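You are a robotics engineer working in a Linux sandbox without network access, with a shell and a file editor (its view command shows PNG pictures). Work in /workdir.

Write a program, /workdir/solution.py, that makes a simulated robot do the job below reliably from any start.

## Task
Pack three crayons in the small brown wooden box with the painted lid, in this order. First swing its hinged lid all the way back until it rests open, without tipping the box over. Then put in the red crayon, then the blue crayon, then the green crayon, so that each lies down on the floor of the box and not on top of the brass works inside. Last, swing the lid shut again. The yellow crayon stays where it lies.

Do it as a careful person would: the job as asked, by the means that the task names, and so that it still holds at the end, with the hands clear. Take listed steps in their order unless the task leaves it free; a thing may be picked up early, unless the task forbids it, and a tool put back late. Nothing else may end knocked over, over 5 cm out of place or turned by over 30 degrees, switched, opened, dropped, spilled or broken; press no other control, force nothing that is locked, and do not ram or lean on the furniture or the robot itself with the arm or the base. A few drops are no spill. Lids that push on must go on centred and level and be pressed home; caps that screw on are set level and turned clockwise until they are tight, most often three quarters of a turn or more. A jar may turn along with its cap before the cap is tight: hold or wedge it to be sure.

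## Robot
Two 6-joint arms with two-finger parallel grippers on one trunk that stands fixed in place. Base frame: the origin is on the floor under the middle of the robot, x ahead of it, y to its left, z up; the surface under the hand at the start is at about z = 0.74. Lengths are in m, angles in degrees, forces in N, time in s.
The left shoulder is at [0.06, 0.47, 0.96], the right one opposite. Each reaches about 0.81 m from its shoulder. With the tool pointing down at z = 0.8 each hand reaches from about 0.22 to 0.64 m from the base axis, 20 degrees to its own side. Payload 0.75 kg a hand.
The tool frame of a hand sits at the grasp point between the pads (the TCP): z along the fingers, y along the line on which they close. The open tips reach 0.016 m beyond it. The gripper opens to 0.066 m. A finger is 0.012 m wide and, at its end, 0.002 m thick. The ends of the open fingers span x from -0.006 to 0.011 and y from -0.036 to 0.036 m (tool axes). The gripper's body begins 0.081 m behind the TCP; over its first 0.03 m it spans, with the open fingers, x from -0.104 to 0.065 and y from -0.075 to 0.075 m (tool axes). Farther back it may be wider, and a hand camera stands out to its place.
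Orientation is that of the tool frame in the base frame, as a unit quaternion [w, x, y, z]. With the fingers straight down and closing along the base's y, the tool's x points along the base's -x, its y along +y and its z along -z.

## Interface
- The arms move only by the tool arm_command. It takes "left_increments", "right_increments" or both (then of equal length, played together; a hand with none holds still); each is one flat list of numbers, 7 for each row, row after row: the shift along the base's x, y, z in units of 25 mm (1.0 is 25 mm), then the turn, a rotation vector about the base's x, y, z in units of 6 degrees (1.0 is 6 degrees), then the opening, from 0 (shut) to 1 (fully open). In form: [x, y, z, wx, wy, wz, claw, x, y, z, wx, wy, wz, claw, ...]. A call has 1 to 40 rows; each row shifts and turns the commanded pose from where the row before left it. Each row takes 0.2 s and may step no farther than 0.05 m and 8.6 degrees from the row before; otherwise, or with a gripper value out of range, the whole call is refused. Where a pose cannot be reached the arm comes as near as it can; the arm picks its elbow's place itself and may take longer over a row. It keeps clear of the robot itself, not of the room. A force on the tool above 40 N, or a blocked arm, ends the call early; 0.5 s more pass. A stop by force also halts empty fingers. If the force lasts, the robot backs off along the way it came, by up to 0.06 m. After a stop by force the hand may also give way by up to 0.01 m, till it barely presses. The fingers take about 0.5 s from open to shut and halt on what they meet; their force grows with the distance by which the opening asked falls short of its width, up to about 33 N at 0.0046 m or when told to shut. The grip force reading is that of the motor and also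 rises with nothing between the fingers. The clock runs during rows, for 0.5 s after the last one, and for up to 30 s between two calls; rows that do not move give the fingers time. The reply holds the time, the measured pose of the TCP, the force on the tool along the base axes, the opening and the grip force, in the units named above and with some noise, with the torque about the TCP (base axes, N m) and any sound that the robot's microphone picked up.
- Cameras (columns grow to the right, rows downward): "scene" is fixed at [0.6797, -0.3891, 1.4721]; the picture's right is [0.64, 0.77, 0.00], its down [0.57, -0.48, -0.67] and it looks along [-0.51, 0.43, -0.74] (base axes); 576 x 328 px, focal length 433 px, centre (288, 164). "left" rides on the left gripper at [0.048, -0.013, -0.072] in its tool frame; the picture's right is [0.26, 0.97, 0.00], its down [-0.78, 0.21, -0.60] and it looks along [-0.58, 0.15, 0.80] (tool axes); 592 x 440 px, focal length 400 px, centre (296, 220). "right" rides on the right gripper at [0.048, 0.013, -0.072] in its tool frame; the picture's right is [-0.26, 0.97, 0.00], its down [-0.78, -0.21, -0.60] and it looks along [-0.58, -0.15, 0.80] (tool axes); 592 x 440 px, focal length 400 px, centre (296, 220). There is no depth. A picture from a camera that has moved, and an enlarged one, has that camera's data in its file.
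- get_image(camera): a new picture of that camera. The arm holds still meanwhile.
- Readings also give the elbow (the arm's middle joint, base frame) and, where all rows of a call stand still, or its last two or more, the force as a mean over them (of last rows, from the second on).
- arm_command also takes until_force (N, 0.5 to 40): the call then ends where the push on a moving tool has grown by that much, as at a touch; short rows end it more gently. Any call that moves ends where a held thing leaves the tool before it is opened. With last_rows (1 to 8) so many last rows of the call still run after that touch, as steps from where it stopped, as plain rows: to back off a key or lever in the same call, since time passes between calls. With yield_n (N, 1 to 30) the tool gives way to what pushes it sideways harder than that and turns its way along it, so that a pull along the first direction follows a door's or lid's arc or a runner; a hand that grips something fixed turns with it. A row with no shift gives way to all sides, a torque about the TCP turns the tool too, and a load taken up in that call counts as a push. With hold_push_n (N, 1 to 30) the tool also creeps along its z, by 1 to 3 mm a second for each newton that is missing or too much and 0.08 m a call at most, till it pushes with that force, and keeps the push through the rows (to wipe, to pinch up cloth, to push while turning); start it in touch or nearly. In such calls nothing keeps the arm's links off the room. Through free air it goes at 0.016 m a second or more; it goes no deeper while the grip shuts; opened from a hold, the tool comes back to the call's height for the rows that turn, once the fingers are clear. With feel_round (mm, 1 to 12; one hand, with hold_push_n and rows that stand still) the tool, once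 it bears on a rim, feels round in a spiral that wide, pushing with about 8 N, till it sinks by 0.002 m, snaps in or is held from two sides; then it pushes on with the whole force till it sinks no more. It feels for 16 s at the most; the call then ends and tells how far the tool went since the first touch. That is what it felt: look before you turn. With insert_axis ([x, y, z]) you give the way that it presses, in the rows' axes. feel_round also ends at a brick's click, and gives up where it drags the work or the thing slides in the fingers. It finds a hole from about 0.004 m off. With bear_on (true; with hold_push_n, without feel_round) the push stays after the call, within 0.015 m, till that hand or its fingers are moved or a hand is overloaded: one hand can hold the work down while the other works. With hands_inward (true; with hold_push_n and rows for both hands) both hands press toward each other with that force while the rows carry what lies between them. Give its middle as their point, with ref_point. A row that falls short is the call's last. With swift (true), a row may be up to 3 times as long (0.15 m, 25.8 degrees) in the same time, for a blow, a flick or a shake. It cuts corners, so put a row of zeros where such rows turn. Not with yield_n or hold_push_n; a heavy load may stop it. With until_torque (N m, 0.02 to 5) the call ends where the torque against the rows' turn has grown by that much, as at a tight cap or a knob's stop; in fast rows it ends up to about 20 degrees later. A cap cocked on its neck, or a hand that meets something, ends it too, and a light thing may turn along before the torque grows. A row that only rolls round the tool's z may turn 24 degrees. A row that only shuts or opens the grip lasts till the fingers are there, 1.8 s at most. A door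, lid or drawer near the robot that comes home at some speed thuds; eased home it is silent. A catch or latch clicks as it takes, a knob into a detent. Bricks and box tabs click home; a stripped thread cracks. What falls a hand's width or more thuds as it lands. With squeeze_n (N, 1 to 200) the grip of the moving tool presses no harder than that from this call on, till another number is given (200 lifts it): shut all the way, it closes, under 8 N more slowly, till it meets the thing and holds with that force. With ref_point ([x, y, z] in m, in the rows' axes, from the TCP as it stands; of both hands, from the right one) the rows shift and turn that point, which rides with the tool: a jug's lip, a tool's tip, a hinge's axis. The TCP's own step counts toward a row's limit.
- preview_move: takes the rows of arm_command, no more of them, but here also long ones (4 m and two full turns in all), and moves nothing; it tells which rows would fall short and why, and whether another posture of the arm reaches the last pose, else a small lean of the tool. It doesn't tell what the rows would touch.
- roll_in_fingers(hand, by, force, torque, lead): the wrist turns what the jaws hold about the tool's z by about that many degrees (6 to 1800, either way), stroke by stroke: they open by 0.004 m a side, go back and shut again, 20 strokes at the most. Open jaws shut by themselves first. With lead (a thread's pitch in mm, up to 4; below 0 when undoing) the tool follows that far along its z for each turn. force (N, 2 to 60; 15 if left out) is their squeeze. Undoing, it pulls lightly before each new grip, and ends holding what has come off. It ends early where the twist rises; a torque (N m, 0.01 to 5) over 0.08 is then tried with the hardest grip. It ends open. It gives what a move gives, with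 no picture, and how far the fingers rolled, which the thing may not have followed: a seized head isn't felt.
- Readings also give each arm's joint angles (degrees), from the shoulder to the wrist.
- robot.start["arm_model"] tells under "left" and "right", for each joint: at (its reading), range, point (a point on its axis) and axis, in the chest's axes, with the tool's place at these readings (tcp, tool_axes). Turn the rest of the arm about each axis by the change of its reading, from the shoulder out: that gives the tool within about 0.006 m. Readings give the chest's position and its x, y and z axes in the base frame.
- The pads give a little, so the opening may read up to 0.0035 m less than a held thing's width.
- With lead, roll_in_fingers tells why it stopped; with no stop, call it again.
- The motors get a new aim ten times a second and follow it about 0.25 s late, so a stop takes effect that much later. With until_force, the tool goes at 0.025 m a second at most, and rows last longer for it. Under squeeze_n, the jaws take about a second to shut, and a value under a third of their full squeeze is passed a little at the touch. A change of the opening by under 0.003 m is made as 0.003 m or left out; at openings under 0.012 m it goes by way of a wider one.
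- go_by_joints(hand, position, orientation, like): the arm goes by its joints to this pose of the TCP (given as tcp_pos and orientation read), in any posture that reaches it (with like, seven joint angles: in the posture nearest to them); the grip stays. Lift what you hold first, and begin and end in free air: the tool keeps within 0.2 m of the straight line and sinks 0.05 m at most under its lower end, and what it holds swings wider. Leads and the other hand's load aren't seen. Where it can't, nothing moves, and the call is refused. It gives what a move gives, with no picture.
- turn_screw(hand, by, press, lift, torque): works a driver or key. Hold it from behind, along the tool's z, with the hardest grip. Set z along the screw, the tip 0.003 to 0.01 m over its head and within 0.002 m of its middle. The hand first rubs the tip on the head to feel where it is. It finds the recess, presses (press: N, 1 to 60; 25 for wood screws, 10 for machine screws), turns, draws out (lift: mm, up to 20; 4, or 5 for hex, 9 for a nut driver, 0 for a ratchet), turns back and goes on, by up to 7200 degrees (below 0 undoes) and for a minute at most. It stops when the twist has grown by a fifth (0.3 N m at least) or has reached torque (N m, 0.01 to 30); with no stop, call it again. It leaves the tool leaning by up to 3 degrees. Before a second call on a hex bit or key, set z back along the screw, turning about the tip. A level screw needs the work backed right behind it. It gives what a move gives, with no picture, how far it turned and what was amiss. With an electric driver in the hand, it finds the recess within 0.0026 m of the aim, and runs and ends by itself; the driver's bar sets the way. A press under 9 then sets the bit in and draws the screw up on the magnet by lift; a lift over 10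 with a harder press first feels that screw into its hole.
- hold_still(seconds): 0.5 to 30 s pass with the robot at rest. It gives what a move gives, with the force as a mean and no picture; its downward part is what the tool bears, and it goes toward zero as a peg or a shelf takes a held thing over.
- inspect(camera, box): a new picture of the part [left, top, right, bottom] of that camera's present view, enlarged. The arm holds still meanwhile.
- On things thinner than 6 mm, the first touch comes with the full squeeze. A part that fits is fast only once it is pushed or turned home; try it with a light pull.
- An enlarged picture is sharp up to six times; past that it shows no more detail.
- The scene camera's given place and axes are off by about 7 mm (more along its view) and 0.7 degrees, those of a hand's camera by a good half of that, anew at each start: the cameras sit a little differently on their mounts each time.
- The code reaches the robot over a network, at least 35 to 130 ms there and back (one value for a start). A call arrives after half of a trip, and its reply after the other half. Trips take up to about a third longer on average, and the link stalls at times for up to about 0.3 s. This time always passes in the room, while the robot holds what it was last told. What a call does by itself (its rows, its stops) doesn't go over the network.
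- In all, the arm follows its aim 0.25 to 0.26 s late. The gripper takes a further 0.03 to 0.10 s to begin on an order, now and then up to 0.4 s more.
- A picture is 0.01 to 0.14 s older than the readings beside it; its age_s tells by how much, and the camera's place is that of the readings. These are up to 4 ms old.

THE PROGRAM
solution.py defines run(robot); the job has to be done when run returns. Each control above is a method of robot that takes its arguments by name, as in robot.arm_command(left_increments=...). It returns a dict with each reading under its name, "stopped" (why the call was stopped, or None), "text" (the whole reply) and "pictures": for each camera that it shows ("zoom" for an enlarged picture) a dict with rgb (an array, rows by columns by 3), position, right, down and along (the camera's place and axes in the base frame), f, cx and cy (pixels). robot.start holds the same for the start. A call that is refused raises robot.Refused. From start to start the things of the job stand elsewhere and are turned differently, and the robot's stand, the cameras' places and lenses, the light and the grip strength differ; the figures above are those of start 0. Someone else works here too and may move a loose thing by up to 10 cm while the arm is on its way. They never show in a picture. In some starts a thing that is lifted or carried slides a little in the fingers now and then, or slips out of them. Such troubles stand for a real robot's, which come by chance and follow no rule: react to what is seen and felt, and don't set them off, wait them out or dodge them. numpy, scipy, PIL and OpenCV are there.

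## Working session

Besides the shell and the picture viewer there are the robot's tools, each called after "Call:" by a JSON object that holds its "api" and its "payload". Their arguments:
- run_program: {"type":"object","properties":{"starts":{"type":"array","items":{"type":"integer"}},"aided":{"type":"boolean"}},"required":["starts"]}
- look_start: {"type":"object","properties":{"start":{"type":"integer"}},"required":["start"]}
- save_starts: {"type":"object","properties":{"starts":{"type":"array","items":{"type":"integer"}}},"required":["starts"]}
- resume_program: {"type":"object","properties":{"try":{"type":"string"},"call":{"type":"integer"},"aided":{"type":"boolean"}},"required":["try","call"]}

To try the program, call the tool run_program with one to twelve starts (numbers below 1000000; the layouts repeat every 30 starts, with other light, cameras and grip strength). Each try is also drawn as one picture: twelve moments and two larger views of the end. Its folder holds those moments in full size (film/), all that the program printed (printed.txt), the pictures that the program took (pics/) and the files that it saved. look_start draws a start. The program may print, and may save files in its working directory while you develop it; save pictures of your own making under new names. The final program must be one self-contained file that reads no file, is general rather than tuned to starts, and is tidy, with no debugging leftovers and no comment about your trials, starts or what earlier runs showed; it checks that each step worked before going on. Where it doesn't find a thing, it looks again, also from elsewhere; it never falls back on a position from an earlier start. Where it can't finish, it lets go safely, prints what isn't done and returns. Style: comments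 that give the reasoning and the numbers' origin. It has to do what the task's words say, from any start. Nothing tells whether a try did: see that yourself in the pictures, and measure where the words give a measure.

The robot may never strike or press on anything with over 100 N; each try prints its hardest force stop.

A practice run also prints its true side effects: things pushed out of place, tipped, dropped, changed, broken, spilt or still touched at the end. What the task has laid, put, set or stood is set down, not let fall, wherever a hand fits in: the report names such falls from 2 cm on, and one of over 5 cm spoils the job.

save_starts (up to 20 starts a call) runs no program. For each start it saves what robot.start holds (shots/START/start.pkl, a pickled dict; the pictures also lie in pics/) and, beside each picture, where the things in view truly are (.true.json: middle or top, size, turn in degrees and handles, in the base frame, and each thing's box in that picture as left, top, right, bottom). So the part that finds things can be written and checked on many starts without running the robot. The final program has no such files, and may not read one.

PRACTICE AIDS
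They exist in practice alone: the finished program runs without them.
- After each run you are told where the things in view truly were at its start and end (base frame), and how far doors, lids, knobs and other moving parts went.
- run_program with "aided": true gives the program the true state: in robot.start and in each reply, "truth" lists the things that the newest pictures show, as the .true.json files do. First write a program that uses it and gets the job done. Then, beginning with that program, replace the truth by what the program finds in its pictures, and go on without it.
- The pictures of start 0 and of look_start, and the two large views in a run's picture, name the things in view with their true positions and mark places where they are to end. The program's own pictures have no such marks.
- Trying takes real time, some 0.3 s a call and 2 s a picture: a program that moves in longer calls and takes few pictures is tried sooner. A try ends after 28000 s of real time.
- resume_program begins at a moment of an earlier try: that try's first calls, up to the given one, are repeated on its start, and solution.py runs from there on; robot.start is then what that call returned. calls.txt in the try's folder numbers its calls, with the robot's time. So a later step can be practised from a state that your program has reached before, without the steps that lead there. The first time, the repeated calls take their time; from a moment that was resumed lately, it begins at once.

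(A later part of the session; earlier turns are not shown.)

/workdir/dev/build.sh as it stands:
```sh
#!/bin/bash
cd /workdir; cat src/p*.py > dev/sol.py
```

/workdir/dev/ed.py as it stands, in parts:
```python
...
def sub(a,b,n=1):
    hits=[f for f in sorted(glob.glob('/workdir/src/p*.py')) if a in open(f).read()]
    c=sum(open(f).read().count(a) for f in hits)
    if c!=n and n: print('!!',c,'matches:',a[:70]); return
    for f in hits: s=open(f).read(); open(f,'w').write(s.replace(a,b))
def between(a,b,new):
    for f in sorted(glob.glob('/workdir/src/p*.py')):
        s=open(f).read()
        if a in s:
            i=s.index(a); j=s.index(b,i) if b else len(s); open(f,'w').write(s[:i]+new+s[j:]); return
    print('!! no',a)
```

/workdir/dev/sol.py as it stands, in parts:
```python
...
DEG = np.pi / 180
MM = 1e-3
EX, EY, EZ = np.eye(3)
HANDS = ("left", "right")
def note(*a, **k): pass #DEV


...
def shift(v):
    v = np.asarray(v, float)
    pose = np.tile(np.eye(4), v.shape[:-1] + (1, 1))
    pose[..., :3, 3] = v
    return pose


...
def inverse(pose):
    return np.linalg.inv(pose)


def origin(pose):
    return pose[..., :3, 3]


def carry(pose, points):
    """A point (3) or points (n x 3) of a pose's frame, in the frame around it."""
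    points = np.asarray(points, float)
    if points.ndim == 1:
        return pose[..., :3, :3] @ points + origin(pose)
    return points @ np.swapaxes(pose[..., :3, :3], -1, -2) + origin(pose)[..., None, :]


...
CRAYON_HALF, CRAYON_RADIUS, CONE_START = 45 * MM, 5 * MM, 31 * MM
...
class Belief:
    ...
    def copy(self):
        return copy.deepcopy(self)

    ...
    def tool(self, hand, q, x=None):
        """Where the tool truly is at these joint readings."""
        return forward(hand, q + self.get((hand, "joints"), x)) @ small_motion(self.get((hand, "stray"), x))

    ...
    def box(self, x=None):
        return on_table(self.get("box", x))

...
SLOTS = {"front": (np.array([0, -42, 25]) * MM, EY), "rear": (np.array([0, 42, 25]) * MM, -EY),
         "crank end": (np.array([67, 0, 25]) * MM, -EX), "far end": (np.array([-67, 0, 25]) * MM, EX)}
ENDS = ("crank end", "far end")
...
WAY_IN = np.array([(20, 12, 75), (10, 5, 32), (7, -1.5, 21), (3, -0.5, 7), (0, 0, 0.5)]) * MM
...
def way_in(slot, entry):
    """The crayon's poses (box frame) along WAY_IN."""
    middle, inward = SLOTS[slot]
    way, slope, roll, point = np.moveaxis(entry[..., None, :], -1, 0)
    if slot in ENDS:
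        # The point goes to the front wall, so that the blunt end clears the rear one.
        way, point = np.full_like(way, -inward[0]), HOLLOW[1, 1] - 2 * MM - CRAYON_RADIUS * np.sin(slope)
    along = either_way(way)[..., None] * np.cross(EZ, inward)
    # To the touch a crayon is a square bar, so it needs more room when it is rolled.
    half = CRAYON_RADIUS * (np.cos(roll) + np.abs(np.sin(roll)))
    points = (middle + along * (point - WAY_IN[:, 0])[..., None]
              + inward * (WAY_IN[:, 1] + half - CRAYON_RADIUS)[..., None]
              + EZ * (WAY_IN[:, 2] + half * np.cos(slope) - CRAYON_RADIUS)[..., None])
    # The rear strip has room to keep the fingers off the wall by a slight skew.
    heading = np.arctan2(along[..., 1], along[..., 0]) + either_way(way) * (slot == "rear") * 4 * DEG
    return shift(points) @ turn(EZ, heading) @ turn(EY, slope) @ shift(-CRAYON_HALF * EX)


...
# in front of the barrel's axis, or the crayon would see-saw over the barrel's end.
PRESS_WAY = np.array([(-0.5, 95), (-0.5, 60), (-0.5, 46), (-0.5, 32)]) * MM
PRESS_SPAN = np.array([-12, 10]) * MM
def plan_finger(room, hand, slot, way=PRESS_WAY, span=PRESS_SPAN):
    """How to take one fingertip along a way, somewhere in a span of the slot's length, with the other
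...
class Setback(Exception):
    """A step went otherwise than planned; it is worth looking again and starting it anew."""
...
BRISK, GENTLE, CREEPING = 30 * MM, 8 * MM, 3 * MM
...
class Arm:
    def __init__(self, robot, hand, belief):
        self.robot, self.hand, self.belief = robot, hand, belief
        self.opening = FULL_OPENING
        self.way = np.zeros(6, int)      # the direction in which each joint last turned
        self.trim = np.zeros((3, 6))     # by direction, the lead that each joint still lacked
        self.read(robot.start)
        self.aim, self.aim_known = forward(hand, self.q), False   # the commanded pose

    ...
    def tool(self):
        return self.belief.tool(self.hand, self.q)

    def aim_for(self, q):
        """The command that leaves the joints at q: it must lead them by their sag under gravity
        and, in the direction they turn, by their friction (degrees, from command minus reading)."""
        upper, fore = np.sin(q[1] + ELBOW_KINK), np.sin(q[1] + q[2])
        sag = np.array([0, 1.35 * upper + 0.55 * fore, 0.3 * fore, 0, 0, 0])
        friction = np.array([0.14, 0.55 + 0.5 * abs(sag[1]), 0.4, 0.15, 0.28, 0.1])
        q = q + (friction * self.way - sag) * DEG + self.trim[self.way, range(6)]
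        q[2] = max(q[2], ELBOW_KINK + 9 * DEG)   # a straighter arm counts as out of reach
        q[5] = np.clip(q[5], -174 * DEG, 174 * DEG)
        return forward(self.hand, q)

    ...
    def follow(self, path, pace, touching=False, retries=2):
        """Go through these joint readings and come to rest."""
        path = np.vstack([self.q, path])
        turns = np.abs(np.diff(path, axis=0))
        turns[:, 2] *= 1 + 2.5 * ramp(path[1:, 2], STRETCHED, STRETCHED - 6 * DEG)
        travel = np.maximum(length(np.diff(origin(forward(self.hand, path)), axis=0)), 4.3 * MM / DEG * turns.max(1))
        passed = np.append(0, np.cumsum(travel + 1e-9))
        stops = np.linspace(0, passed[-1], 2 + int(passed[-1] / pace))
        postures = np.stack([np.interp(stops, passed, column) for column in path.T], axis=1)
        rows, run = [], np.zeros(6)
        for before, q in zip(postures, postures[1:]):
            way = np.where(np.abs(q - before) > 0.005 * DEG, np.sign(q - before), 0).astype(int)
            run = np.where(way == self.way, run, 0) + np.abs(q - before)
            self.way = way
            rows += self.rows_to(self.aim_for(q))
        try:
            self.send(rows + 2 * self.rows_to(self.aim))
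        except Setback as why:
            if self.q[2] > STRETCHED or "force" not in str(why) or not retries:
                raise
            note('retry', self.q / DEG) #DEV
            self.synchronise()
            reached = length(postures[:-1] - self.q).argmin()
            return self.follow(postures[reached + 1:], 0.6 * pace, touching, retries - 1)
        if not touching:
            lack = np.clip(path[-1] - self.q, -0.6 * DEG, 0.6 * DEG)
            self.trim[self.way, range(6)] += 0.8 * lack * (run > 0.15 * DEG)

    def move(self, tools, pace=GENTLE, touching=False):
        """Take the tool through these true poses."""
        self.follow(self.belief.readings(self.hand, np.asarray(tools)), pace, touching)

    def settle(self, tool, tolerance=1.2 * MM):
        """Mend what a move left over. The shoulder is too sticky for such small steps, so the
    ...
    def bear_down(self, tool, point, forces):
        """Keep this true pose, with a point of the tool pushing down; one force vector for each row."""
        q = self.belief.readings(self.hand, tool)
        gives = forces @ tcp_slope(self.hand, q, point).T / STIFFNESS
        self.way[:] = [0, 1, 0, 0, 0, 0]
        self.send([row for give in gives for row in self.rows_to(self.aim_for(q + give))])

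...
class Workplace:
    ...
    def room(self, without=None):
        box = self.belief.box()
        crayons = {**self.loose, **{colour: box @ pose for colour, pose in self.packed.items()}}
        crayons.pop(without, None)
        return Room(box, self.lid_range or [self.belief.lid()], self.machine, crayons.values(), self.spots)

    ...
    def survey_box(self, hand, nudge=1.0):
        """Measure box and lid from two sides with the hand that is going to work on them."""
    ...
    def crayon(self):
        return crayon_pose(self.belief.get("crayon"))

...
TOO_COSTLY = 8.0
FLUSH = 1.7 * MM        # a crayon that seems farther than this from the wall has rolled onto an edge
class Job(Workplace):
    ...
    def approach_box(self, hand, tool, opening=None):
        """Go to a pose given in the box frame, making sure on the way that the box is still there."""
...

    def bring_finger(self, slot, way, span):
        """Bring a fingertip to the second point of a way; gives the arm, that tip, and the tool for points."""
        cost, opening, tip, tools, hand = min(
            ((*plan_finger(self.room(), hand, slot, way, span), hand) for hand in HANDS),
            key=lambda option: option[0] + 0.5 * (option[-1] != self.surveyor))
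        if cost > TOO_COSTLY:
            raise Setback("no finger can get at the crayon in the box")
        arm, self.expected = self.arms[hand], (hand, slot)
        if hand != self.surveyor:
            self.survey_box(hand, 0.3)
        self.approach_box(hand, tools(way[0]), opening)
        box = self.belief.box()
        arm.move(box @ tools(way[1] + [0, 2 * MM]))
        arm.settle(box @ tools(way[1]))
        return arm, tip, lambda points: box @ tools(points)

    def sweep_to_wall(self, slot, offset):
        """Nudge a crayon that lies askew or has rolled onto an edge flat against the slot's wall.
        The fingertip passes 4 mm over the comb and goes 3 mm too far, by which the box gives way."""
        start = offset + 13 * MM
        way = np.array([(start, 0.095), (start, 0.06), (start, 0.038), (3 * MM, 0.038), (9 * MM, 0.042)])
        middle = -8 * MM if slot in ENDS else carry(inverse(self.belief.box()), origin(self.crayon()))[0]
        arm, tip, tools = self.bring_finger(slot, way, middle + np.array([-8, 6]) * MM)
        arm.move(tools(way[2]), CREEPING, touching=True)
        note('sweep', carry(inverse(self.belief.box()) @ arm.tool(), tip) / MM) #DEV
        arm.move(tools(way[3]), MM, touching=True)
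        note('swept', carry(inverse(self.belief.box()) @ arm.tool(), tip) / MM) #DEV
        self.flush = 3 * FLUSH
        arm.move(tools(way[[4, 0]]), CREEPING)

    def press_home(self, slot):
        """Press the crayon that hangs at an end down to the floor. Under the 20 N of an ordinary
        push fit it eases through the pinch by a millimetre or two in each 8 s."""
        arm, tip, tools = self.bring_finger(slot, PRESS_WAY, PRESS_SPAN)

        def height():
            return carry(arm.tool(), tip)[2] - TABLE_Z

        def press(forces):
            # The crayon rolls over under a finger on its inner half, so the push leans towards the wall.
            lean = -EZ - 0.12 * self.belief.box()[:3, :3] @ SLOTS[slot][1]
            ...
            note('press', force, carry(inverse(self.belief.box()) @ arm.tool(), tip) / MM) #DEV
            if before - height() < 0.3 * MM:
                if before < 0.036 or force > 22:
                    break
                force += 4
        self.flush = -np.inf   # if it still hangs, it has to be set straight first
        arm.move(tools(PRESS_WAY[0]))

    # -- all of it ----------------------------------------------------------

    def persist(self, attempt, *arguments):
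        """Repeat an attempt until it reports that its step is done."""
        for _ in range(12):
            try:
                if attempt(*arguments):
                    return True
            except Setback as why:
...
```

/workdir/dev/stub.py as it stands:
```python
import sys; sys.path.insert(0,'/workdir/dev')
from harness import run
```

```bash
cd /workdir; cat src/p1*.py; cat src/p4*.py
```

```text
import contextlib
import copy
import itertools

import cv2
import numpy as np
from scipy import ndimage
from scipy.spatial.transform import Rotation

DEG = np.pi / 180
MM = 1e-3
EX, EY, EZ = np.eye(3)
HANDS = ("left", "right")
def note(*a, **k): pass #DEV


# ---------------------------------------------------------------------------
# Poses (4 x 4 matrices; all of these also take stacks of them)
# ---------------------------------------------------------------------------

def unit(v):
    v = np.asarray(v, float)
    return v / (np.linalg.norm(v, axis=-1, keepdims=True) + 1e-12)


def length(v):
    return np.linalg.norm(v, axis=-1)


def shift(v):
    v = np.asarray(v, float)
    pose = np.tile(np.eye(4), v.shape[:-1] + (1, 1))
    pose[..., :3, 3] = v
    return pose


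def turn(axis, angle=1.0):
    """Rotation about an axis through the origin, or by a rotation vector."""
    v = np.asarray(axis, float) * np.asarray(angle, float)[..., None]
    pose = shift(np.zeros_like(v))
    pose[..., :3, :3] = Rotation.from_rotvec(v.reshape(-1, 3)).as_matrix().reshape(v.shape + (3,))
    return pose


def rotation_vector(pose):
    flat = Rotation.from_matrix(pose[..., :3, :3].reshape(-1, 3, 3)).as_rotvec()
    return flat.reshape(pose.shape[:-2] + (3,))


def inverse(pose):
    return np.linalg.inv(pose)


def origin(pose):
    return pose[..., :3, 3]


def carry(pose, points):
    """A point (3) or points (n x 3) of a pose's frame, in the frame around it."""
    points = np.asarray(points, float)
    if points.ndim == 1:
        return pose[..., :3, :3] @ points + origin(pose)
    return points @ np.swapaxes(pose[..., :3, :3], -1, -2) + origin(pose)[..., None, :]


def small_motion(six):
    return shift(six[:3]) @ turn(six[3:6])


# ---------------------------------------------------------------------------
# The arm
# ---------------------------------------------------------------------------

# Link lengths and joint ranges as in robot.start["arm_model"].
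SHOULDER = {"left": np.array([0.06, 0.47, 0.96]), "right": np.array([0.06, -0.47, 0.96])}
UPPER_ARM, FOREARM, WRIST_TO_TCP = 0.30586, 0.3, 0.19972
ELBOW_KINK = 11.226 * DEG
FULL_OPENING = 0.066
DOWN = turn(EY, np.pi)


def forward(hand, q):
    """Tool pose for waist, shoulder, elbow, forearm roll, wrist pitch and wrist roll."""
    q = np.moveaxis(np.asarray(q, float), -1, 0)
    upper = UPPER_ARM * np.array([np.sin(ELBOW_KINK), 0, np.cos(ELBOW_KINK)])
    return (shift(SHOULDER[hand]) @ turn(EZ, q[0]) @ turn(EY, q[1]) @ shift(upper)
            @ turn(EY, q[2]) @ shift(FOREARM * EZ) @ turn(EZ, q[3]) @ turn(EY, q[4])
            @ turn(EZ, q[5]) @ shift(WRIST_TO_TCP * EZ))


def joints(hand, tool):
    """The elbow-up solution; out of reach it comes with a straight elbow."""
    wrist = carry(tool, -WRIST_TO_TCP * EZ) - SHOULDER[hand]
    waist = np.arctan2(wrist[..., 1], wrist[..., 0])
    cosine = (length(wrist) ** 2 - UPPER_ARM ** 2 - FOREARM ** 2) / (2 * UPPER_ARM * FOREARM)
    bend = np.arccos(np.clip(cosine, -1, 1))
    upper = (np.arctan2(length(wrist[..., :2]), wrist[..., 2])
             - np.arctan2(FOREARM * np.sin(bend), UPPER_ARM + FOREARM * np.cos(bend)))
    m = turn(EY, -upper - bend) @ turn(EZ, -waist) @ tool
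    return np.stack([waist, upper - ELBOW_KINK, bend + ELBOW_KINK,
                     np.arctan2(m[..., 1, 2], m[..., 0, 2]),
                     np.arccos(np.clip(m[..., 2, 2], -1, 1)),
                     np.arctan2(m[..., 2, 1], -m[..., 2, 0])], axis=-1)


def tcp_slope(hand, q, point=(0, 0, 0)):
    """For each joint, how the TCP, or another point of the tool, moves with it."""
    return (carry(forward(hand, q + 1e-5 * np.eye(6)), point) - carry(forward(hand, q), point)) / 1e-5


def nominal_mount(hand):
    """The hand camera in the tool frame, as the pictures' data give it."""
    side = 1 if hand == "left" else -1
    along = unit([-0.5768, 0.1530 * side, 0.8024])
    right = unit(np.cross(along, EZ))
    mount = shift([0.0484, -0.0128 * side, -0.0725])
    mount[:3, :3] = np.stack([right, np.cross(along, right), along], axis=1)
    return mount


# ---------------------------------------------------------------------------
# Shapes (sizes measured in calibrated pictures)
# ---------------------------------------------------------------------------

def block(x, y, z):
    """Low and high corner of a cuboid, from three ranges in mm."""
    return np.array([x, y, z], float).T * MM


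def corners(cuboid):
    return np.array(list(itertools.product(*cuboid.T)))


def displacement(cuboid, before, after):
    return length(carry(after, corners(cuboid)) - carry(before, corners(cuboid))).max()


def grown(cuboid, by):
    return cuboid + np.array([[-by], [by]])


def lattice(cuboid, counts):
    return np.array(list(itertools.product(*map(np.linspace, *cuboid, counts))))


def distance_to(cuboid, points):
    """Signed distance of points from a cuboid."""
    d = np.maximum(cuboid[0] - points, points - cuboid[1])
    return length(np.maximum(d, 0)) + np.minimum(d.max(-1), 0)


# Box frame: origin on the table under the box's middle, x along the hinge
# towards the crank, y towards the hinge, z up. Lid and tab are given shut.
TABLE_Z = 0.74
BODY = block((-80, 80), (-55, 55), (0, 70))
HOLLOW = block((-72, 72), (-47, 47), (20, 70))
LID = block((-80.2, 80.2), (-55.2, 55.3), (70.5, 81))
TAB = block((-19.6, 19.6), (-68.2, -55), (74, 79.5))
COMB = block((-49.3, 49.3), (-34.2, -12), (31, 34))
WORKS = block((-50, 50), (-34, 5), (20, 34))
BARREL_AXIS, BARREL_RADIUS, BARREL_HALF = np.array([0, 18, 38]) * MM, 13 * MM, 50 * MM
HINGE = np.array([0, 55.2, 69.8]) * MM
LID_OPEN = 100 * DEG
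ROUNDING = {"body": 4 * MM, "lid": 4.2 * MM, "tab": 2.4 * MM}

# Crayon frame: origin in its middle, x towards the point.
CRAYON_HALF, CRAYON_RADIUS, CONE_START = 45 * MM, 5 * MM, 31 * MM
CRAYON = block((-45, 45), (-5, 5), (-5, 5))
BAND = np.array([-31.8, -17.8]) * MM

# The sewing machine, from the table under its middle with y towards its blue head.
MACHINE_BED = block((-90, 90), (-200, 205), (0, 60))
MACHINE_HEAD = block((-45, 45), (73, 145), (135, 255))
MACHINE_FRAME = block((-55, 55), (-200, 145), (60, 265))
MACHINE_LEVER = block((5, 35), (120, 185), (110, 140))
# It stands square on the table, so it also tells where the window sill overhangs from behind.
SILL = block((160, 900), (-2000, 2000), (245, 325))
WALL = block((230, 900), (-2000, 2000), (0, 2000))

# The robot's own deck (base frame), and a finger from its pad's plane outward (tool frame).
DECK = block((-250, 185), (-620, 620), (780, 835))
FINGER_END = np.array([(8, 0, 16), (-1.8, 0, 16), (8, 2, 16), (-1.8, 2, 16)]) * MM
FINGER_WAIST = np.array([(24, 5.5, -44), (-23, 5, -44), (20.2, 27.8, -44), (-18, 27.8, -44)]) * MM
FINGER_ROOT = np.array([(26, 8, -60), (-23, 8, -81), (26, 38, -62), (-18, 42, -81)]) * MM


def lid_pose(angle):
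    return shift(HINGE) @ turn(-EX, angle) @ shift(-HINGE)


def on_table(place):
    """The pose for x, y and a turn about the vertical."""
    return shift(place * [1, 1, 0] + TABLE_Z * EZ) @ turn(EZ, place[..., 2])


def crayon_pose(place):
    """The pose for x, y, z, the heading of the point and how far it dips."""
    return shift(place[..., :3]) @ turn(EZ, place[..., 3]) @ turn(EY, place[..., 4])


def crayon_place(pose):
    x, y, z = pose[:3, 0]
    return np.array([*origin(pose), np.arctan2(y, x), np.arctan2(-z, np.hypot(x, y))])


def along_crayon(millimetres):
    return np.outer(millimetres, MM * EX)


def both_fingers(points, opening):
    return [(points + opening / 2 * EY) * [1, side, 1] for side in (-1, 1)]


def gripper_spheres(hand):
    """Centres and radii that cover the gripper behind its fingers (tool frame)."""
    rail = [(x, y, -96, 16) for x in (-8, 20) for y in (-47, -24, 0, 24, 47)]
    rail += [(x, y, z, 2) for x in (-18, 30) for y in (-60, 60) for z in (-83, -110)]
    cameras = [(54, -14 if hand == "left" else 14, -81, 13), (-76, 0, -112, 31), (-42, 0, -125, 25)]
    wrist = [(0, 0, -135, 34), (0, 0, -168, 36), (-32, 0, -172, 30), (0, 0, -200, 38)]
    return np.array(rail + cameras + wrist) * MM


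def elbow(hand, q):
    reach, rise = np.sin(q[..., 1] + ELBOW_KINK), np.cos(q[..., 1] + ELBOW_KINK)
    return SHOULDER[hand] + UPPER_ARM * np.stack(
        [reach * np.cos(q[..., 0]), reach * np.sin(q[..., 0]), rise], axis=-1)


def first(option):
    return option[0]


def optimise(score, crowd, spread, rounds=6, bounds=(-np.inf, np.inf), keep=24, brood=16):
    """The best of a crowd of candidates that is bred on with ever smaller steps, and its score."""
    rng = np.random.default_rng(len(crowd))
    values = score(crowd)
    for k in range(rounds):
        best = np.argsort(-values)[:keep]
        young = np.repeat(crowd[best], brood, axis=0)
        young = np.clip(young + rng.normal(size=young.shape) * spread * 0.65 ** k, *bounds)
        crowd, values = np.vstack([crowd[best], young]), np.hstack([values[best], score(young)])
    return crowd[values.argmax()], values.max()


def scatter(low, high, count):
    return np.random.default_rng(count).uniform(low, high, (count, len(low)))


# ---------------------------------------------------------------------------
# One Kalman estimate of the cameras' and arms' errors and of where things are
# ---------------------------------------------------------------------------

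# What is left of an arm's error after constant joint offsets; it fades over
# about this much joint travel.
STRAY = np.array([1.5 * MM] * 3 + [0.35 * DEG] * 3)
STRAY_TRAVEL = 60 * DEG
BOX_GUESS = [0.02, 0.02, 8 * DEG]   # how far off a search by colour may be


class Belief:
    def __init__(self):
        # The spreads are those that the robot's description gives.
        spreads = {"scene": [7 * MM, 7 * MM, 12 * MM] + [0.6 * DEG] * 3,
                   "box": [0] * 3, "lid": [0], "crayon": [0] * 5}
        for hand in HANDS:
            spreads[hand, "mount"] = [4 * MM] * 3 + [0.35 * DEG] * 3
            spreads[hand, "joints"] = np.array([1, 1, 1.2, 2.5, 2.5, 3]) * DEG
            spreads[hand, "stray"] = STRAY
        ends = np.cumsum([len(spread) for spread in spreads.values()])
        self.part = {name: slice(end - len(spreads[name]), end) for name, end in zip(spreads, ends)}
        self.mean = np.zeros(ends[-1])
        self.cov = np.diag(np.concatenate(list(spreads.values())) ** 2)
        self.last_q = {}
        # The joints' errors tilt the hand by degrees, but leave the fingertips within millimetres.
        for hand in HANDS:
            part = self.part[hand, "joints"]
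            slope = tcp_slope(hand, joints(hand, shift([0.4, SHOULDER[hand][1] / 4, 0.9]) @ DOWN)) / (8 * MM)
            self.cov[part, part] = np.linalg.inv(np.linalg.inv(self.cov[part, part]) + slope @ slope.T)

    def get(self, name, x=None):
        return (self.mean if x is None else x)[self.part[name]]

    def reset(self, name, value, spread):
        part = self.part[name]
        self.mean[part], self.cov[part], self.cov[:, part] = value, 0, 0
        self.loosen(name, spread)

    def loosen(self, name, spread):
        self.cov[self.part[name], self.part[name]] += np.diag(np.square(spread))

    def copy(self):
        return copy.deepcopy(self)

    def adopt(self, other):
        self.mean, self.cov = other.mean, other.cov

    def arm_moved(self, hand, q):
        kept = np.exp(-length(q - self.last_q.get(hand, q)) / STRAY_TRAVEL)
        part, self.last_q[hand] = self.part[hand, "stray"], q
        self.mean[part] *= kept
        self.cov[part] *= kept
        self.cov[:, part] *= kept
        self.loosen((hand, "stray"), STRAY * np.sqrt(1 - kept ** 2))

    def tool(self, hand, q, x=None):
        """Where the tool truly is at these joint readings."""
        return forward(hand, q + self.get((hand, "joints"), x)) @ small_motion(self.get((hand, "stray"), x))

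    def readings(self, hand, tool):
        """The joint readings at which the tool truly is in this pose."""
        stray = small_motion(self.get((hand, "stray")))
        return joints(hand, tool @ inverse(stray)) - self.get((hand, "joints"))

    def mount(self, hand, x=None):
        return nominal_mount(hand) @ small_motion(self.get((hand, "mount"), x))

    def camera(self, view, x=None):
        if view.camera == "scene":
            return view.stated @ small_motion(self.get("scene", x))
        return self.tool(view.camera, view.q, x) @ self.mount(view.camera, x)

    def box(self, x=None):
        return on_table(self.get("box", x))

    def lid(self, x=None):
        return self.get("lid", x)[0]

    def absorb(self, view, outline, tolerance=0.3 * MM, least=0.5):
        """Update from a picture if enough of the outline fits; gives the share that does."""
        mean, cov, share, count = fit_outline(view, outline, self.mean, self.cov, tolerance)
        if share < least or count < 15:
            return 0.0
        self.mean, self.cov = mean, cov
        return share

    def see_fingers(self, view):
        outline = rigid_outline(view, lambda x: inverse(self.mount(view.camera, x)), finger_edges)
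        return self.absorb(view, outline, 0.05 * MM, 0.6)

    def see_box(self, view):
        return self.absorb(view, box_outline(view, lambda x: inverse(self.camera(view, x)) @ self.box(x),
                                             self.lid), 0.45 * MM)

    def see_crayon(self, view, colour, frame=lambda x: np.eye(4), seen=None):
        """The crayon's place counts in the given frame; seen tells which base points show."""
        def pose(x):
            return frame(x) @ crayon_pose(self.get("crayon", x))

        return self.absorb(view, rigid_outline(
            view, lambda x: inverse(self.camera(view, x)) @ pose(x), lambda eye: crayon_edges(colour, eye),
            lambda x, points: seen(carry(pose(x), points)) if seen else True), 0.4 * MM, 0.4)


def mask_fingers(view, mount, opening):
    for finger in both_fingers(np.vstack([FINGER_END, FINGER_WAIST, FINGER_ROOT]), opening):
        view.hide(carry(inverse(mount), finger), 3)


def mask_robot(view, postures, machine):
    """Mark what the deck, the arms (hand: joint angles) and the sewing machine cover in a scene picture."""
    to_camera, cube = inverse(view.pose), corners(block((-1, 1), (-1, 1), (-1, 1))) / MM

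    def cover(points):
        local = carry(to_camera, points)
        if (local[:, 2] > 0.05).any():
            view.hide(local[local[:, 2] > 0.05], 2)

    cover(lattice(DECK, (8, 20, 2)))
    if machine is not None:
        cover(carry(machine, corners(grown(MACHINE_HEAD, -10 * MM))))
    for hand, q in postures.items():
        tool = forward(hand, q)
        for finger in both_fingers(np.vstack([FINGER_END, FINGER_ROOT]), FULL_OPENING):
            cover(carry(tool, np.vstack([finger, finger * [1, 0, 1]])))
        for *centre, radius in gripper_spheres(hand):
            cover(carry(tool, centre + 0.85 * radius * cube))
        for end in (SHOULDER[hand], carry(tool, -WRIST_TO_TCP * EZ)):
            cover(np.vstack([spot + 25 * MM * cube for spot in np.linspace(end, elbow(hand, q), 6)]))
```

```bash
cd /workdir; cat dev/harness.py; cat solution.py; cat dev/ed.py dev/n.sh dev/sm.sh; cat dev/t_lead2.py
```

```text
"""Dev wrapper: logs every call, compares beliefs with the truth in aided runs."""
import sys; sys.path.insert(0,'/workdir/dev')
import sol, pickle, time, traceback, builtins
from sol import *
SOURCE=open(sol.__file__).read()
class Rec:
    def __init__(s,robot):
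        s.r=robot; s.start=robot.start; s.Refused=robot.Refused; s.log=[('start',{},dict(robot.start))]; s.truth=robot.start.get('truth'); s.f=open('notes.txt','w',buffering=1); s.aided=bool(s.truth)
    def __getattr__(s,n):
        def call(**k):
            o=getattr(s.r,n)(**k); s.log.append((n,k,o))
            if o.get('truth') and o.get('pictures'): s.truth=o['truth']
            return o
        return call
def fmt(a):
    if isinstance(a,(float,np.floating)): return f'{a:.3g}'
    if isinstance(a,(list,tuple,np.ndarray)): return '['+' '.join(fmt(x) for x in a)+']'
    return str(a)
def tbox(T):
    b=[t for t in T or () if t['name']=='music box']
    return (shift([*b[0]['centre'][:2],0.74])@turn(EZ,b[0]['yaw']*DEG),b[0]['tilt']) if b else (None,None)
def cmp_crayon(R,job,P):
    B,_=tbox(R.truth); C=[t for t in R.truth or () if t['name']=='wax crayon']; p=crayon_place(P)
    o=f" inbox {fmt((crayon_place(inverse(job.belief.box())@P)/[MM,MM,MM,DEG,DEG]).round(1))}"
    if not C: return o
    t=min(C,key=lambda t:length(t['centre']-origin(P)))
    o+=f" err {fmt(((origin(P)-t['centre'])/MM).round(1))} yaw {(p[3]/DEG-t['yaw']-90+180)%360-180:.0f} dip {p[4]/DEG:.0f}/{t['tilt']}"
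    if B is not None and length(origin(B)-t['centre'])<.2: o+=f" true inbox {fmt((carry(inverse(B),t['centre'])/MM).round())} z {fmt((np.array(t['foot_top_z'])-.74)/MM)}"
    return o
def make_note(R):
    def note(*a,box=None,crayon=None,miss=None,held=None,peek=None,machine=None):
        o=f'{len(R.log)-1:3d} '+' '.join(fmt(x) for x in a)
        if peek and R.aided: R.get_image(camera=held[1].hand); R.get_image(camera='scene'); box=peek
        if box:
            B,tilt=tbox(R.truth); L=[t['now'] for t in R.truth or () if t['name']=='music box lid']
            o+=f" box {fmt((box.belief.get('box')/[MM,MM,DEG]).round())} lid {box.belief.lid()/DEG:.1f}"
            if B is not None: D=inverse(B)@box.belief.box(); o+=f" /{fmt(L)} err {fmt((origin(D)[:2]/MM).round(1))} {rotation_vector(D)[2]/DEG:.1f}"+(f' TILT {tilt}' if tilt else '')
        if machine and machine.machine is not None:
            o+=fmt([*origin(machine.machine)[:2],rotation_vector(machine.machine)[2]/DEG])
            M=[t for t in R.start.get('truth') or () if t['name']=='sewing machine']
            if M: o+=f" true {M[0]['centre']} {M[0]['yaw']+90}"
        if crayon: o+=cmp_crayon(R,crayon,crayon.crayon())
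        if held: o+=cmp_crayon(R,held[0],held[1].tool()@held[0].held)
        if miss:
            F=[e[2][miss[0].hand+'_contact_force'] for e in R.log if miss[0].hand+'_contact_force' in e[2]][-1]
            o+=f" miss {fmt(((origin(miss[0].tool())-origin(miss[1]))/MM).round(1))} {length(rotation_vector(inverse(miss[1])@miss[0].tool()))/DEG:.1f} F {fmt(F)}"
        print(o,file=R.f)
    return note
STATES={}
def snap(job,name):
    R=job.robot; keep={id(R):R}
    for k in ('first_views','lenses'): keep[id(getattr(job,k))]=getattr(job,k)
    d=copy.deepcopy(job.__dict__,keep); d['robot']=None
    for a in d['arms'].values(): a.robot=None
    STATES.setdefault(len(R.log)-1,d); sol.note('snap',name)
def wrap(name):
    f=getattr(sol.Job,name)
    def g(job,*a,**k): snap(job,name); return f(job,*a,**k)
    setattr(sol.Job,name,g)
for n in ('pack','put_in','swing_lid'): wrap(n)
def restore(R,run,call):
    job=sol.Job.__new__(sol.Job); job.__dict__.update(pickle.load(open(f'/workdir/runs/{run}/states.pkl','rb'))[call]); job.robot=R
    for a in job.arms.values(): a.robot=R
    R.log=[('skip',{},{})]*call+R.log; R.aided=True
    return job
def run(robot,resume=None,body=None):
    R=Rec(robot); sol.note=make_note(R); t=time.process_time(); open('sol_used.txt','w').write(SOURCE)
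    def pr(*a):
        sol.note('##',*a)
        if a[0]!='Done:': builtins.print(*[str(x)[:110] for x in a])
    sol.print=pr
    try:
        if resume: body(restore(R,*resume))
        else: sol.run(R)
    except Exception: traceback.print_exc(); traceback.print_exc(file=R.f)
    finally:
        pickle.dump(R.log,open('log.pkl','wb')); pickle.dump(STATES,open('states.pkl','wb')); print('calls',len(R.log),'cpu',round(time.process_time()-t))
import sys; sys.path.insert(0,'/workdir/dev')
import harness
from exp import *
def body(job):
    job.flush=-1; job.entries=0
    for a in job.arms.values(): a.aim_known=True
    slot='far end'
    job.measure_in_box('green','right',slot)
    way=np.array([(15,95),(15,60),(15,36),(12,36),(3,42),(12,44),(12,60)])*MM
    arm,tip,tools=job.bring_finger(slot,way,np.array([-12,-2])*MM)
    def at(): return harness.fmt(carry(inverse(job.belief.box())@arm.tool(),tip)/MM)
    for w in way[2:]:
        arm.move(tools(w),2*MM if w[0]>.012 else .7*MM,True); state(job,arm,at())
    job.measure_in_box('green','right',slot)
    job.press_home(slot); state(job,arm,'end')
def run(robot): harness.run(robot,('027_start23',163),body)
import glob
def sub(a,b,n=1):
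    hits=[f for f in sorted(glob.glob('/workdir/src/p*.py')) if a in open(f).read()]
    c=sum(open(f).read().count(a) for f in hits)
    if c!=n and n: print('!!',c,'matches:',a[:70]); return
    for f in hits: s=open(f).read(); open(f,'w').write(s.replace(a,b))
def between(a,b,new):
    for f in sorted(glob.glob('/workdir/src/p*.py')):
        s=open(f).read()
        if a in s:
            i=s.index(a); j=s.index(b,i) if b else len(s); open(f,'w').write(s[:i]+new+s[j:]); return
    print('!! no',a)
#!/bin/bash
# n.sh run [from] [to] : condensed notes
awk -v a=${2:-0} -v b=${3:-99999} '$1>=a && $1<=b' /workdir/runs/$1/notes.txt | grep -v -E "^ *[0-9]+ +(press (left|right)|pinch (left|right)|push (left|right)|snap|far |notice [a-z]+ 0 None)" | sed 's/ inbox / /g' | cut -c1-${W:-175}
#!/bin/bash
for d in /workdir/runs/$1*; do echo "== $(basename $d)"; grep -h machine $d/notes.txt | tail -2 | cut -c5- | tr '\n' ' '; echo; grep -B1 "Done: pack" $d/notes.txt | grep "in box" | sed 's/err.*true/ true/; s/inbox//g; s/in box//; s/ z .*//' | tr '\n' ' '; echo; done
from ut import *
D=pickle.load(open('../tmp/lead.pkl','rb'))
q=D[:,2:8]; lead=D[:,8:14]; v=D[:,14:20]; dq=D[:,20:26]
u,f=np.sin(q[:,1]+ELBOW_KINK),np.sin(q[:,1]+q[:,2]); Z=0*u
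sag=np.stack([Z,1.35*u+.55*f,.3*f,Z,Z,Z],1); fr=np.stack([Z+.14,.55+.5*abs(sag[:,1]),Z+.4,Z+.15,Z+.28,Z+.1],1)
way=np.sign(v)*(abs(v)>.005*DEG); res=lead-(fr*way-sag)*DEG; sure=(abs(v)>.03*DEG)&(dq*way>.15*DEG)
J=[];JI=[]
for k in range(len(D)):
    h=HANDS[int(D[k,0])%2]; T=forward(h,q[k]); T2=forward(h,q[k]+1e-5*np.eye(6))
    A=np.hstack([origin(T2)-origin(T),rotation_vector(inverse(T)@T2)]).T/1e-5; J.append(A[:3]); JI.append(np.linalg.inv(A))
low=(D[:,26]<.93)&sure[:,[1,2]].all(1)
def rep(name,P):
    E=np.array([J[k]@((res[k]-P[k])*sure[k]) for k in range(len(D))])[low]/MM
    print(name,len(E),'xy',np.percentile(length(E[:,:2]),[50,90,98]).round(1),'z',np.percentile(abs(E[:,2]),[50,90,98]).round(1))
rep('plain',0*res)
P=0*res
for k in range(len(D)):
    if k==0 or D[k,0]!=D[k-1,0]: tr=np.zeros((3,6))
    w=way[k].astype(int); P[k]=tr[w,range(6)]; tr[w,range(6)]+=.8*np.clip(res[k]-P[k],-.6*DEG,.6*DEG)*sure[k]
rep('trim',P)
def rls(po,ro,fo,so,noise,drift=0,show=False):
    P=0*res
    for k in range(len(D)):
        if k==0 or D[k,0]!=D[k-1,0]:
            if show and k and D[k,0]<12: print((x/np.array([MM]*3+[DEG]*15)).round(2))
            x=np.zeros(18); C0=np.diag(np.square([po*MM]*3+[ro*DEG]*3+list(np.array([.5,2,1,.5,1,.5])*fo*DEG)+list(np.array([.2,2,1,1,1,.2])*so*DEG))); C=C0.copy()
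        H=np.hstack([JI[k],np.diag(way[k]),np.eye(6)]); P[k]=H@x; C=C+drift*C0
        e=res[k]-P[k]; R=np.diag((np.where(sure[k],1,4)*np.array([.5,2,1,1,1,1])*noise*DEG)**2); S=H@C@H.T+R
        R=R*max(1,e@np.linalg.solve(S,e)/8); K=C@H.T@np.linalg.inv(H@C@H.T+R); x=x+K@e; C=C-K@H@C
    rep(f'rls {po,ro,fo,so,noise,drift}',P); return P
P=rls(2,.4,.08,.1,.06,show=True); rls(2,.4,0,0,.06); rls(0,0,.08,.1,.06); rls(2,.4,.08,0,.06); rls(2,.4,.08,.1,.06,.02); rls(2,.4,.08,.1,.06,.2)
r=(res-P)/DEG
for j in range(6): print(j,[round(1.48*np.median(abs(r[sure[:,j]&(way[:,j]==s),j])),2) for s in (1,-1)],end=' ')
```

```bash
cd /workdir/dev; cat > e1.py <<'EOF'
from ed import *
sub('''        self.trim = np.zeros((3, 6))     # by direction, the lead that each joint still lacked
''','''        self.trim = np.zeros(6)          # the lead that each joint still lacked in recent moves
''')
sub('''        sag = np.array([0, 1.35 * upper + 0.55 * fore, 0.3 * fore, 0, 0, 0])
        friction = np.array([0.14, 0.55 + 0.5 * abs(sag[1]), 0.4, 0.15, 0.28, 0.1])
        q = q + (friction * self.way - sag) * DEG + self.trim[self.way, range(6)]
''','''        sag = np.array([0, 1.35 * upper + 0.55 * fore, 0.4 * fore, 0, 0, 0])
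        friction = np.array([0.14, 0.48 + 0.5 * abs(sag[1]), 0.4, 0.15, 0.22, 0.1])
        q = q + (friction * self.way - sag) * DEG + self.trim
''')
sub('''            self.trim[self.way, range(6)] += 0.8 * lack * (run > 0.15 * DEG)
''','''            self.trim += 0.3 * lack * (run > 0.15 * DEG)
''')
sub('''    way, slope, roll, point = np.moveaxis(entry[..., None, :], -1, 0)
    if slot in ENDS:
''','''    way, slope, roll, point = np.moveaxis(entry[..., None, :], -1, 0)
    back, inset, up = WAY_IN.T
    if slot in ENDS:
        inset = np.where(inset > 0, inset, inset.min())   # off the wall, the barrel would roll it over
''')
sub('''    points = (middle + along * (point - WAY_IN[:, 0])[..., None]
              + inward * (WAY_IN[:, 1] + half - CRAYON_RADIUS)[..., None]
              + EZ * (WAY_IN[:, 2] + half * np.cos(slope) - CRAYON_RADIUS)[..., None])
''','''    points = (middle + along * (point - back)[..., None] + inward * (inset + half - CRAYON_RADIUS)[..., None]
              + EZ * (up + half * np.cos(slope) - CRAYON_RADIUS)[..., None])
''')
sub('''PRESS_WAY = np.array([(-0.5, 95), (-0.5, 60), (-0.5, 46), (-0.5, 32)]) * MM''','''PRESS_WAY = np.array([(-1, 95), (-1, 58), (-1, 46), (-1, 32)]) * MM''')
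between('    def bring_finger(','    # -- all of it','''    def bring_finger(self, slot, way, span):
        """Bring a fingertip to the second point of a way. Gives the arm, that tip, a function
        for the tool at points of the way, and one that tells at which point the tip is."""
        cost, opening, tip, tools, hand = min(
            ((*plan_finger(self.room(), hand, slot, way, span), hand) for hand in HANDS),
            key=lambda option: option[0] + 0.5 * (option[-1] != self.surveyor))
        if cost > TOO_COSTLY:
            raise Setback("no finger can get at the crayon in the box")
        arm, self.expected = self.arms[hand], (hand, slot)
        if hand != self.surveyor:
            self.survey_box(hand, 0.3)
        self.approach_box(hand, tools(way[0]), opening)
        box, (middle, inward) = self.belief.box(), SLOTS[slot]
        arm.move(box @ tools(way[1] + [0, 2 * MM]))
        arm.settle(box @ tools(way[1]), 0.8 * MM)

        def reached():
            spot = carry(inverse(box) @ arm.tool(), tip)
            note('  tip', spot / MM) #DEV
            return np.array([(spot - middle) @ inward, spot[2]])

        return arm, tip, lambda points: box @ tools(points), reached

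    def sweep_to_wall(self, slot, offset):
        """Nudge a crayon that lies askew or has rolled onto an edge flat against the slot's wall.
        The fingertip passes 3 mm over the comb and rises at the last, which rolls the crayon back."""
        start = max(offset + 13 * MM, 15 * MM)
        way = np.array([(start, 0.095), (start, 0.06), (start, 0.037), (0.012, 0.036), (0.003, 0.042), (0.012, 0.044)])
        middle = -5 * MM if slot in ENDS else carry(inverse(self.belief.box()), origin(self.crayon()))[0]
        arm, _, tools, reached = self.bring_finger(slot, way, middle + np.array([-8, 4]) * MM)
        arm.move(tools(way[2:4]), 2 * MM, touching=True)
        reached() #DEV
        arm.move(tools(way[4]), 0.7 * MM, touching=True)
        reached() #DEV
        self.flush = 3 * FLUSH
        arm.move(tools(way[[5, 0]]), CREEPING)

    def press_home(self, slot):
        """Press the crayon that hangs at an end down to the floor. Under the 20 N of an ordinary
        push fit it eases through the pinch by a millimetre or two in each 8 s. A finger on its
        inner half would roll it over, so the finger is set with care and leans towards the wall."""
        arm, tip, tools, reached = self.bring_finger(slot, PRESS_WAY, PRESS_SPAN)
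        way = PRESS_WAY.copy()
        arm.move(tools(way[2]), 2 * MM, touching=True)
        for _ in range(3):
            miss = reached()[0] - PRESS_WAY[2, 0]
            if abs(miss) < 1.2 * MM:
                break
            way[:, 0] -= 0.8 * miss
            arm.move(tools(way[1:3]), 2 * MM, touching=True)
        start, top = arm.tool(), reached()[1]
        lean = -EZ - 0.12 * self.belief.box()[:3, :3] @ SLOTS[slot][1]
        force, height = 20, top
        arm.bear_down(start, tip, np.outer(np.linspace(0, force, 15), lean))
        for _ in range(40):
            arm.bear_down(shift((height - top) * EZ) @ start, tip, np.outer([force] * 30, lean))
            before, (inset, height) = height, reached()
            note('press', force) #DEV
            stalled = before - height < 0.3 * MM
            if inset > 2.5 * MM or stalled and (height < 0.036 or force > 22):
                break
            force += 4 * stalled
        self.flush = -np.inf   # if it still hangs, it has to be set straight first
        arm.move(tools(PRESS_WAY[0]))

''')
EOF
python e1.py; ./build.sh; cd ..; cp dev/stub.py solution.py; grep -h " press 2" runs/02[5-7]*/notes.txt | awk '{print $1,$3,$4,$5,$6}' | tr '\n' ';' | cut -c1-3500
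```

```text
187 20 [-66.4 7.13 47.6];188 20 [-66.5 7.26 45.6];189 20 [-67.1 7.4 43.6];190 20 [-67.3 7.75 41.7];191 20 [-67.6 7.71 40];192 20 [-67.5 7.73 38];193 20 [-67.7 7.91 35.9];194 20 [-67.9 7.68 31.4];195 20 [-67.5 8.34 31];196 20 [-67.6 8.78 31.1];174 20 [67.6 5.59 48.5];175 20 [67.2 5.65 47.7];176 20 [67.3 5.64 46.1];177 20 [67.4 5.96 44.1];178 20 [67.3 6.08 42.2];179 20 [67.4 6.18 40.1];180 20 [67.4 6.34 37.8];181 20 [67.4 6.52 35.3];182 20 [67.3 6.38 30.3];183 20 [66.4 6.03 30.2];186 20 [-65.5 6.3 46.9];187 20 [-65.6 6.21 46.3];188 20 [-65.6 6.47 45.8];189 20 [-65.6 6.91 44.6];190 20 [-65.9 7.12 43.5];191 20 [-66 7.46 42.3];192 20 [-66 7.46 41.1];193 20 [-65.9 7.85 39.7];194 20 [-65.8 8.01 38.1];195 20 [-66.2 8.39 36.2];196 20 [-66.6 8.25 31.2];197 20 [-65.7 8.76 31];179 20 [-65.7 6.36 49.6];180 20 [-65.7 5.6 49.1];181 20 [-65.5 5.69 49.1];182 24 [-65.8 5.41 48.5];183 24 [-65.9 5.47 48.3];184 28 [-65.7 5.59 48.1];202 20 [-64.3 7.86 48.7];203 20 [-64.1 7.82 48.5];204 24 [-63.5 7.48 48];205 24 [-63.3 7.45 48];206 28 [-63 7.49 47.8];221 20 [-64.2 7.37 48.8];222 20 [-64 7.37 48.4];223 20 [-64 7.39 48.3];224 24 [-64.3 7.35 48.1];225 28 [-64.2 7.29 47.9];243 20 [-66.1 8.1 49.4];244 20 [-65.9 8.08 49.2];245 24 [-65.5 8.01 49];246 28 [-65.7 7.93 48.6];247 28 [-65.6 7.87 48.5];264 20 [-68.2 8.65 49.1];265 20 [-68.1 8.77 48.7];266 20 [-67.8 8.96 48.7];285 20 [-65.6 8.22 48.9];286 20 [-65.5 8.24 48.7];287 24 [-65.1 8.02 48.8];288 28 [-63.9 7.4 48];289 28 [-63.5 7.39 47.7];305 20 [-66.7 9.03 50.3];306 20 [-66.8 9.1 49.9];307 20 [-66.8 8.88 49.7];308 24 [-66.5 9.11 49.1];309 24 [-66.3 9.12 48.9];326 20 [-65.5 5.96 48.7];327 20 [-65.4 6.04 48.4];328 20 [-65.2 6 48.4];329 24 [-64.3 6.09 47.9];330 24 [-64.1 6.11 47.8];331 28 [-63.9 5.97 47.5];332 28 [-63.9 6.09 47.4];348 20 [-66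 6.87 49.1];349 20 [-65.8 6.84 48.8];350 20 [-65.5 6.67 48.8];351 24 [-65 6.52 48.7];369 20 [-65.3 5.84 48.8];370 20 [-64.8 5.96 48.7];371 24 [-64.2 5.62 47.8];372 24 [-63.9 5.69 47.6];373 28 [-63.5 5.58 47.5];388 20 [-64.8 4.97 48.5];389 20 [-64.7 4.63 47.9];390 20 [-64.5 4.59 47.7];391 24 [-64 4.32 47.6];392 28 [-63.2 4.41 46.8];393 28 [-63.1 4.38 46.7];183 20 [-67.1 6.64 47.6];184 20 [-66.8 7.06 45.7];185 20 [-67.3 7.35 43.5];186 20 [-67.2 7.63 41.5];187 20 [-67.1 7.87 39.6];188 20 [-67.1 7.97 37.5];189 20 [-67.2 8.12 35.2];190 20 [-67.3 7.88 30.8];191 20 [-66.8 7.79 30.6];
```

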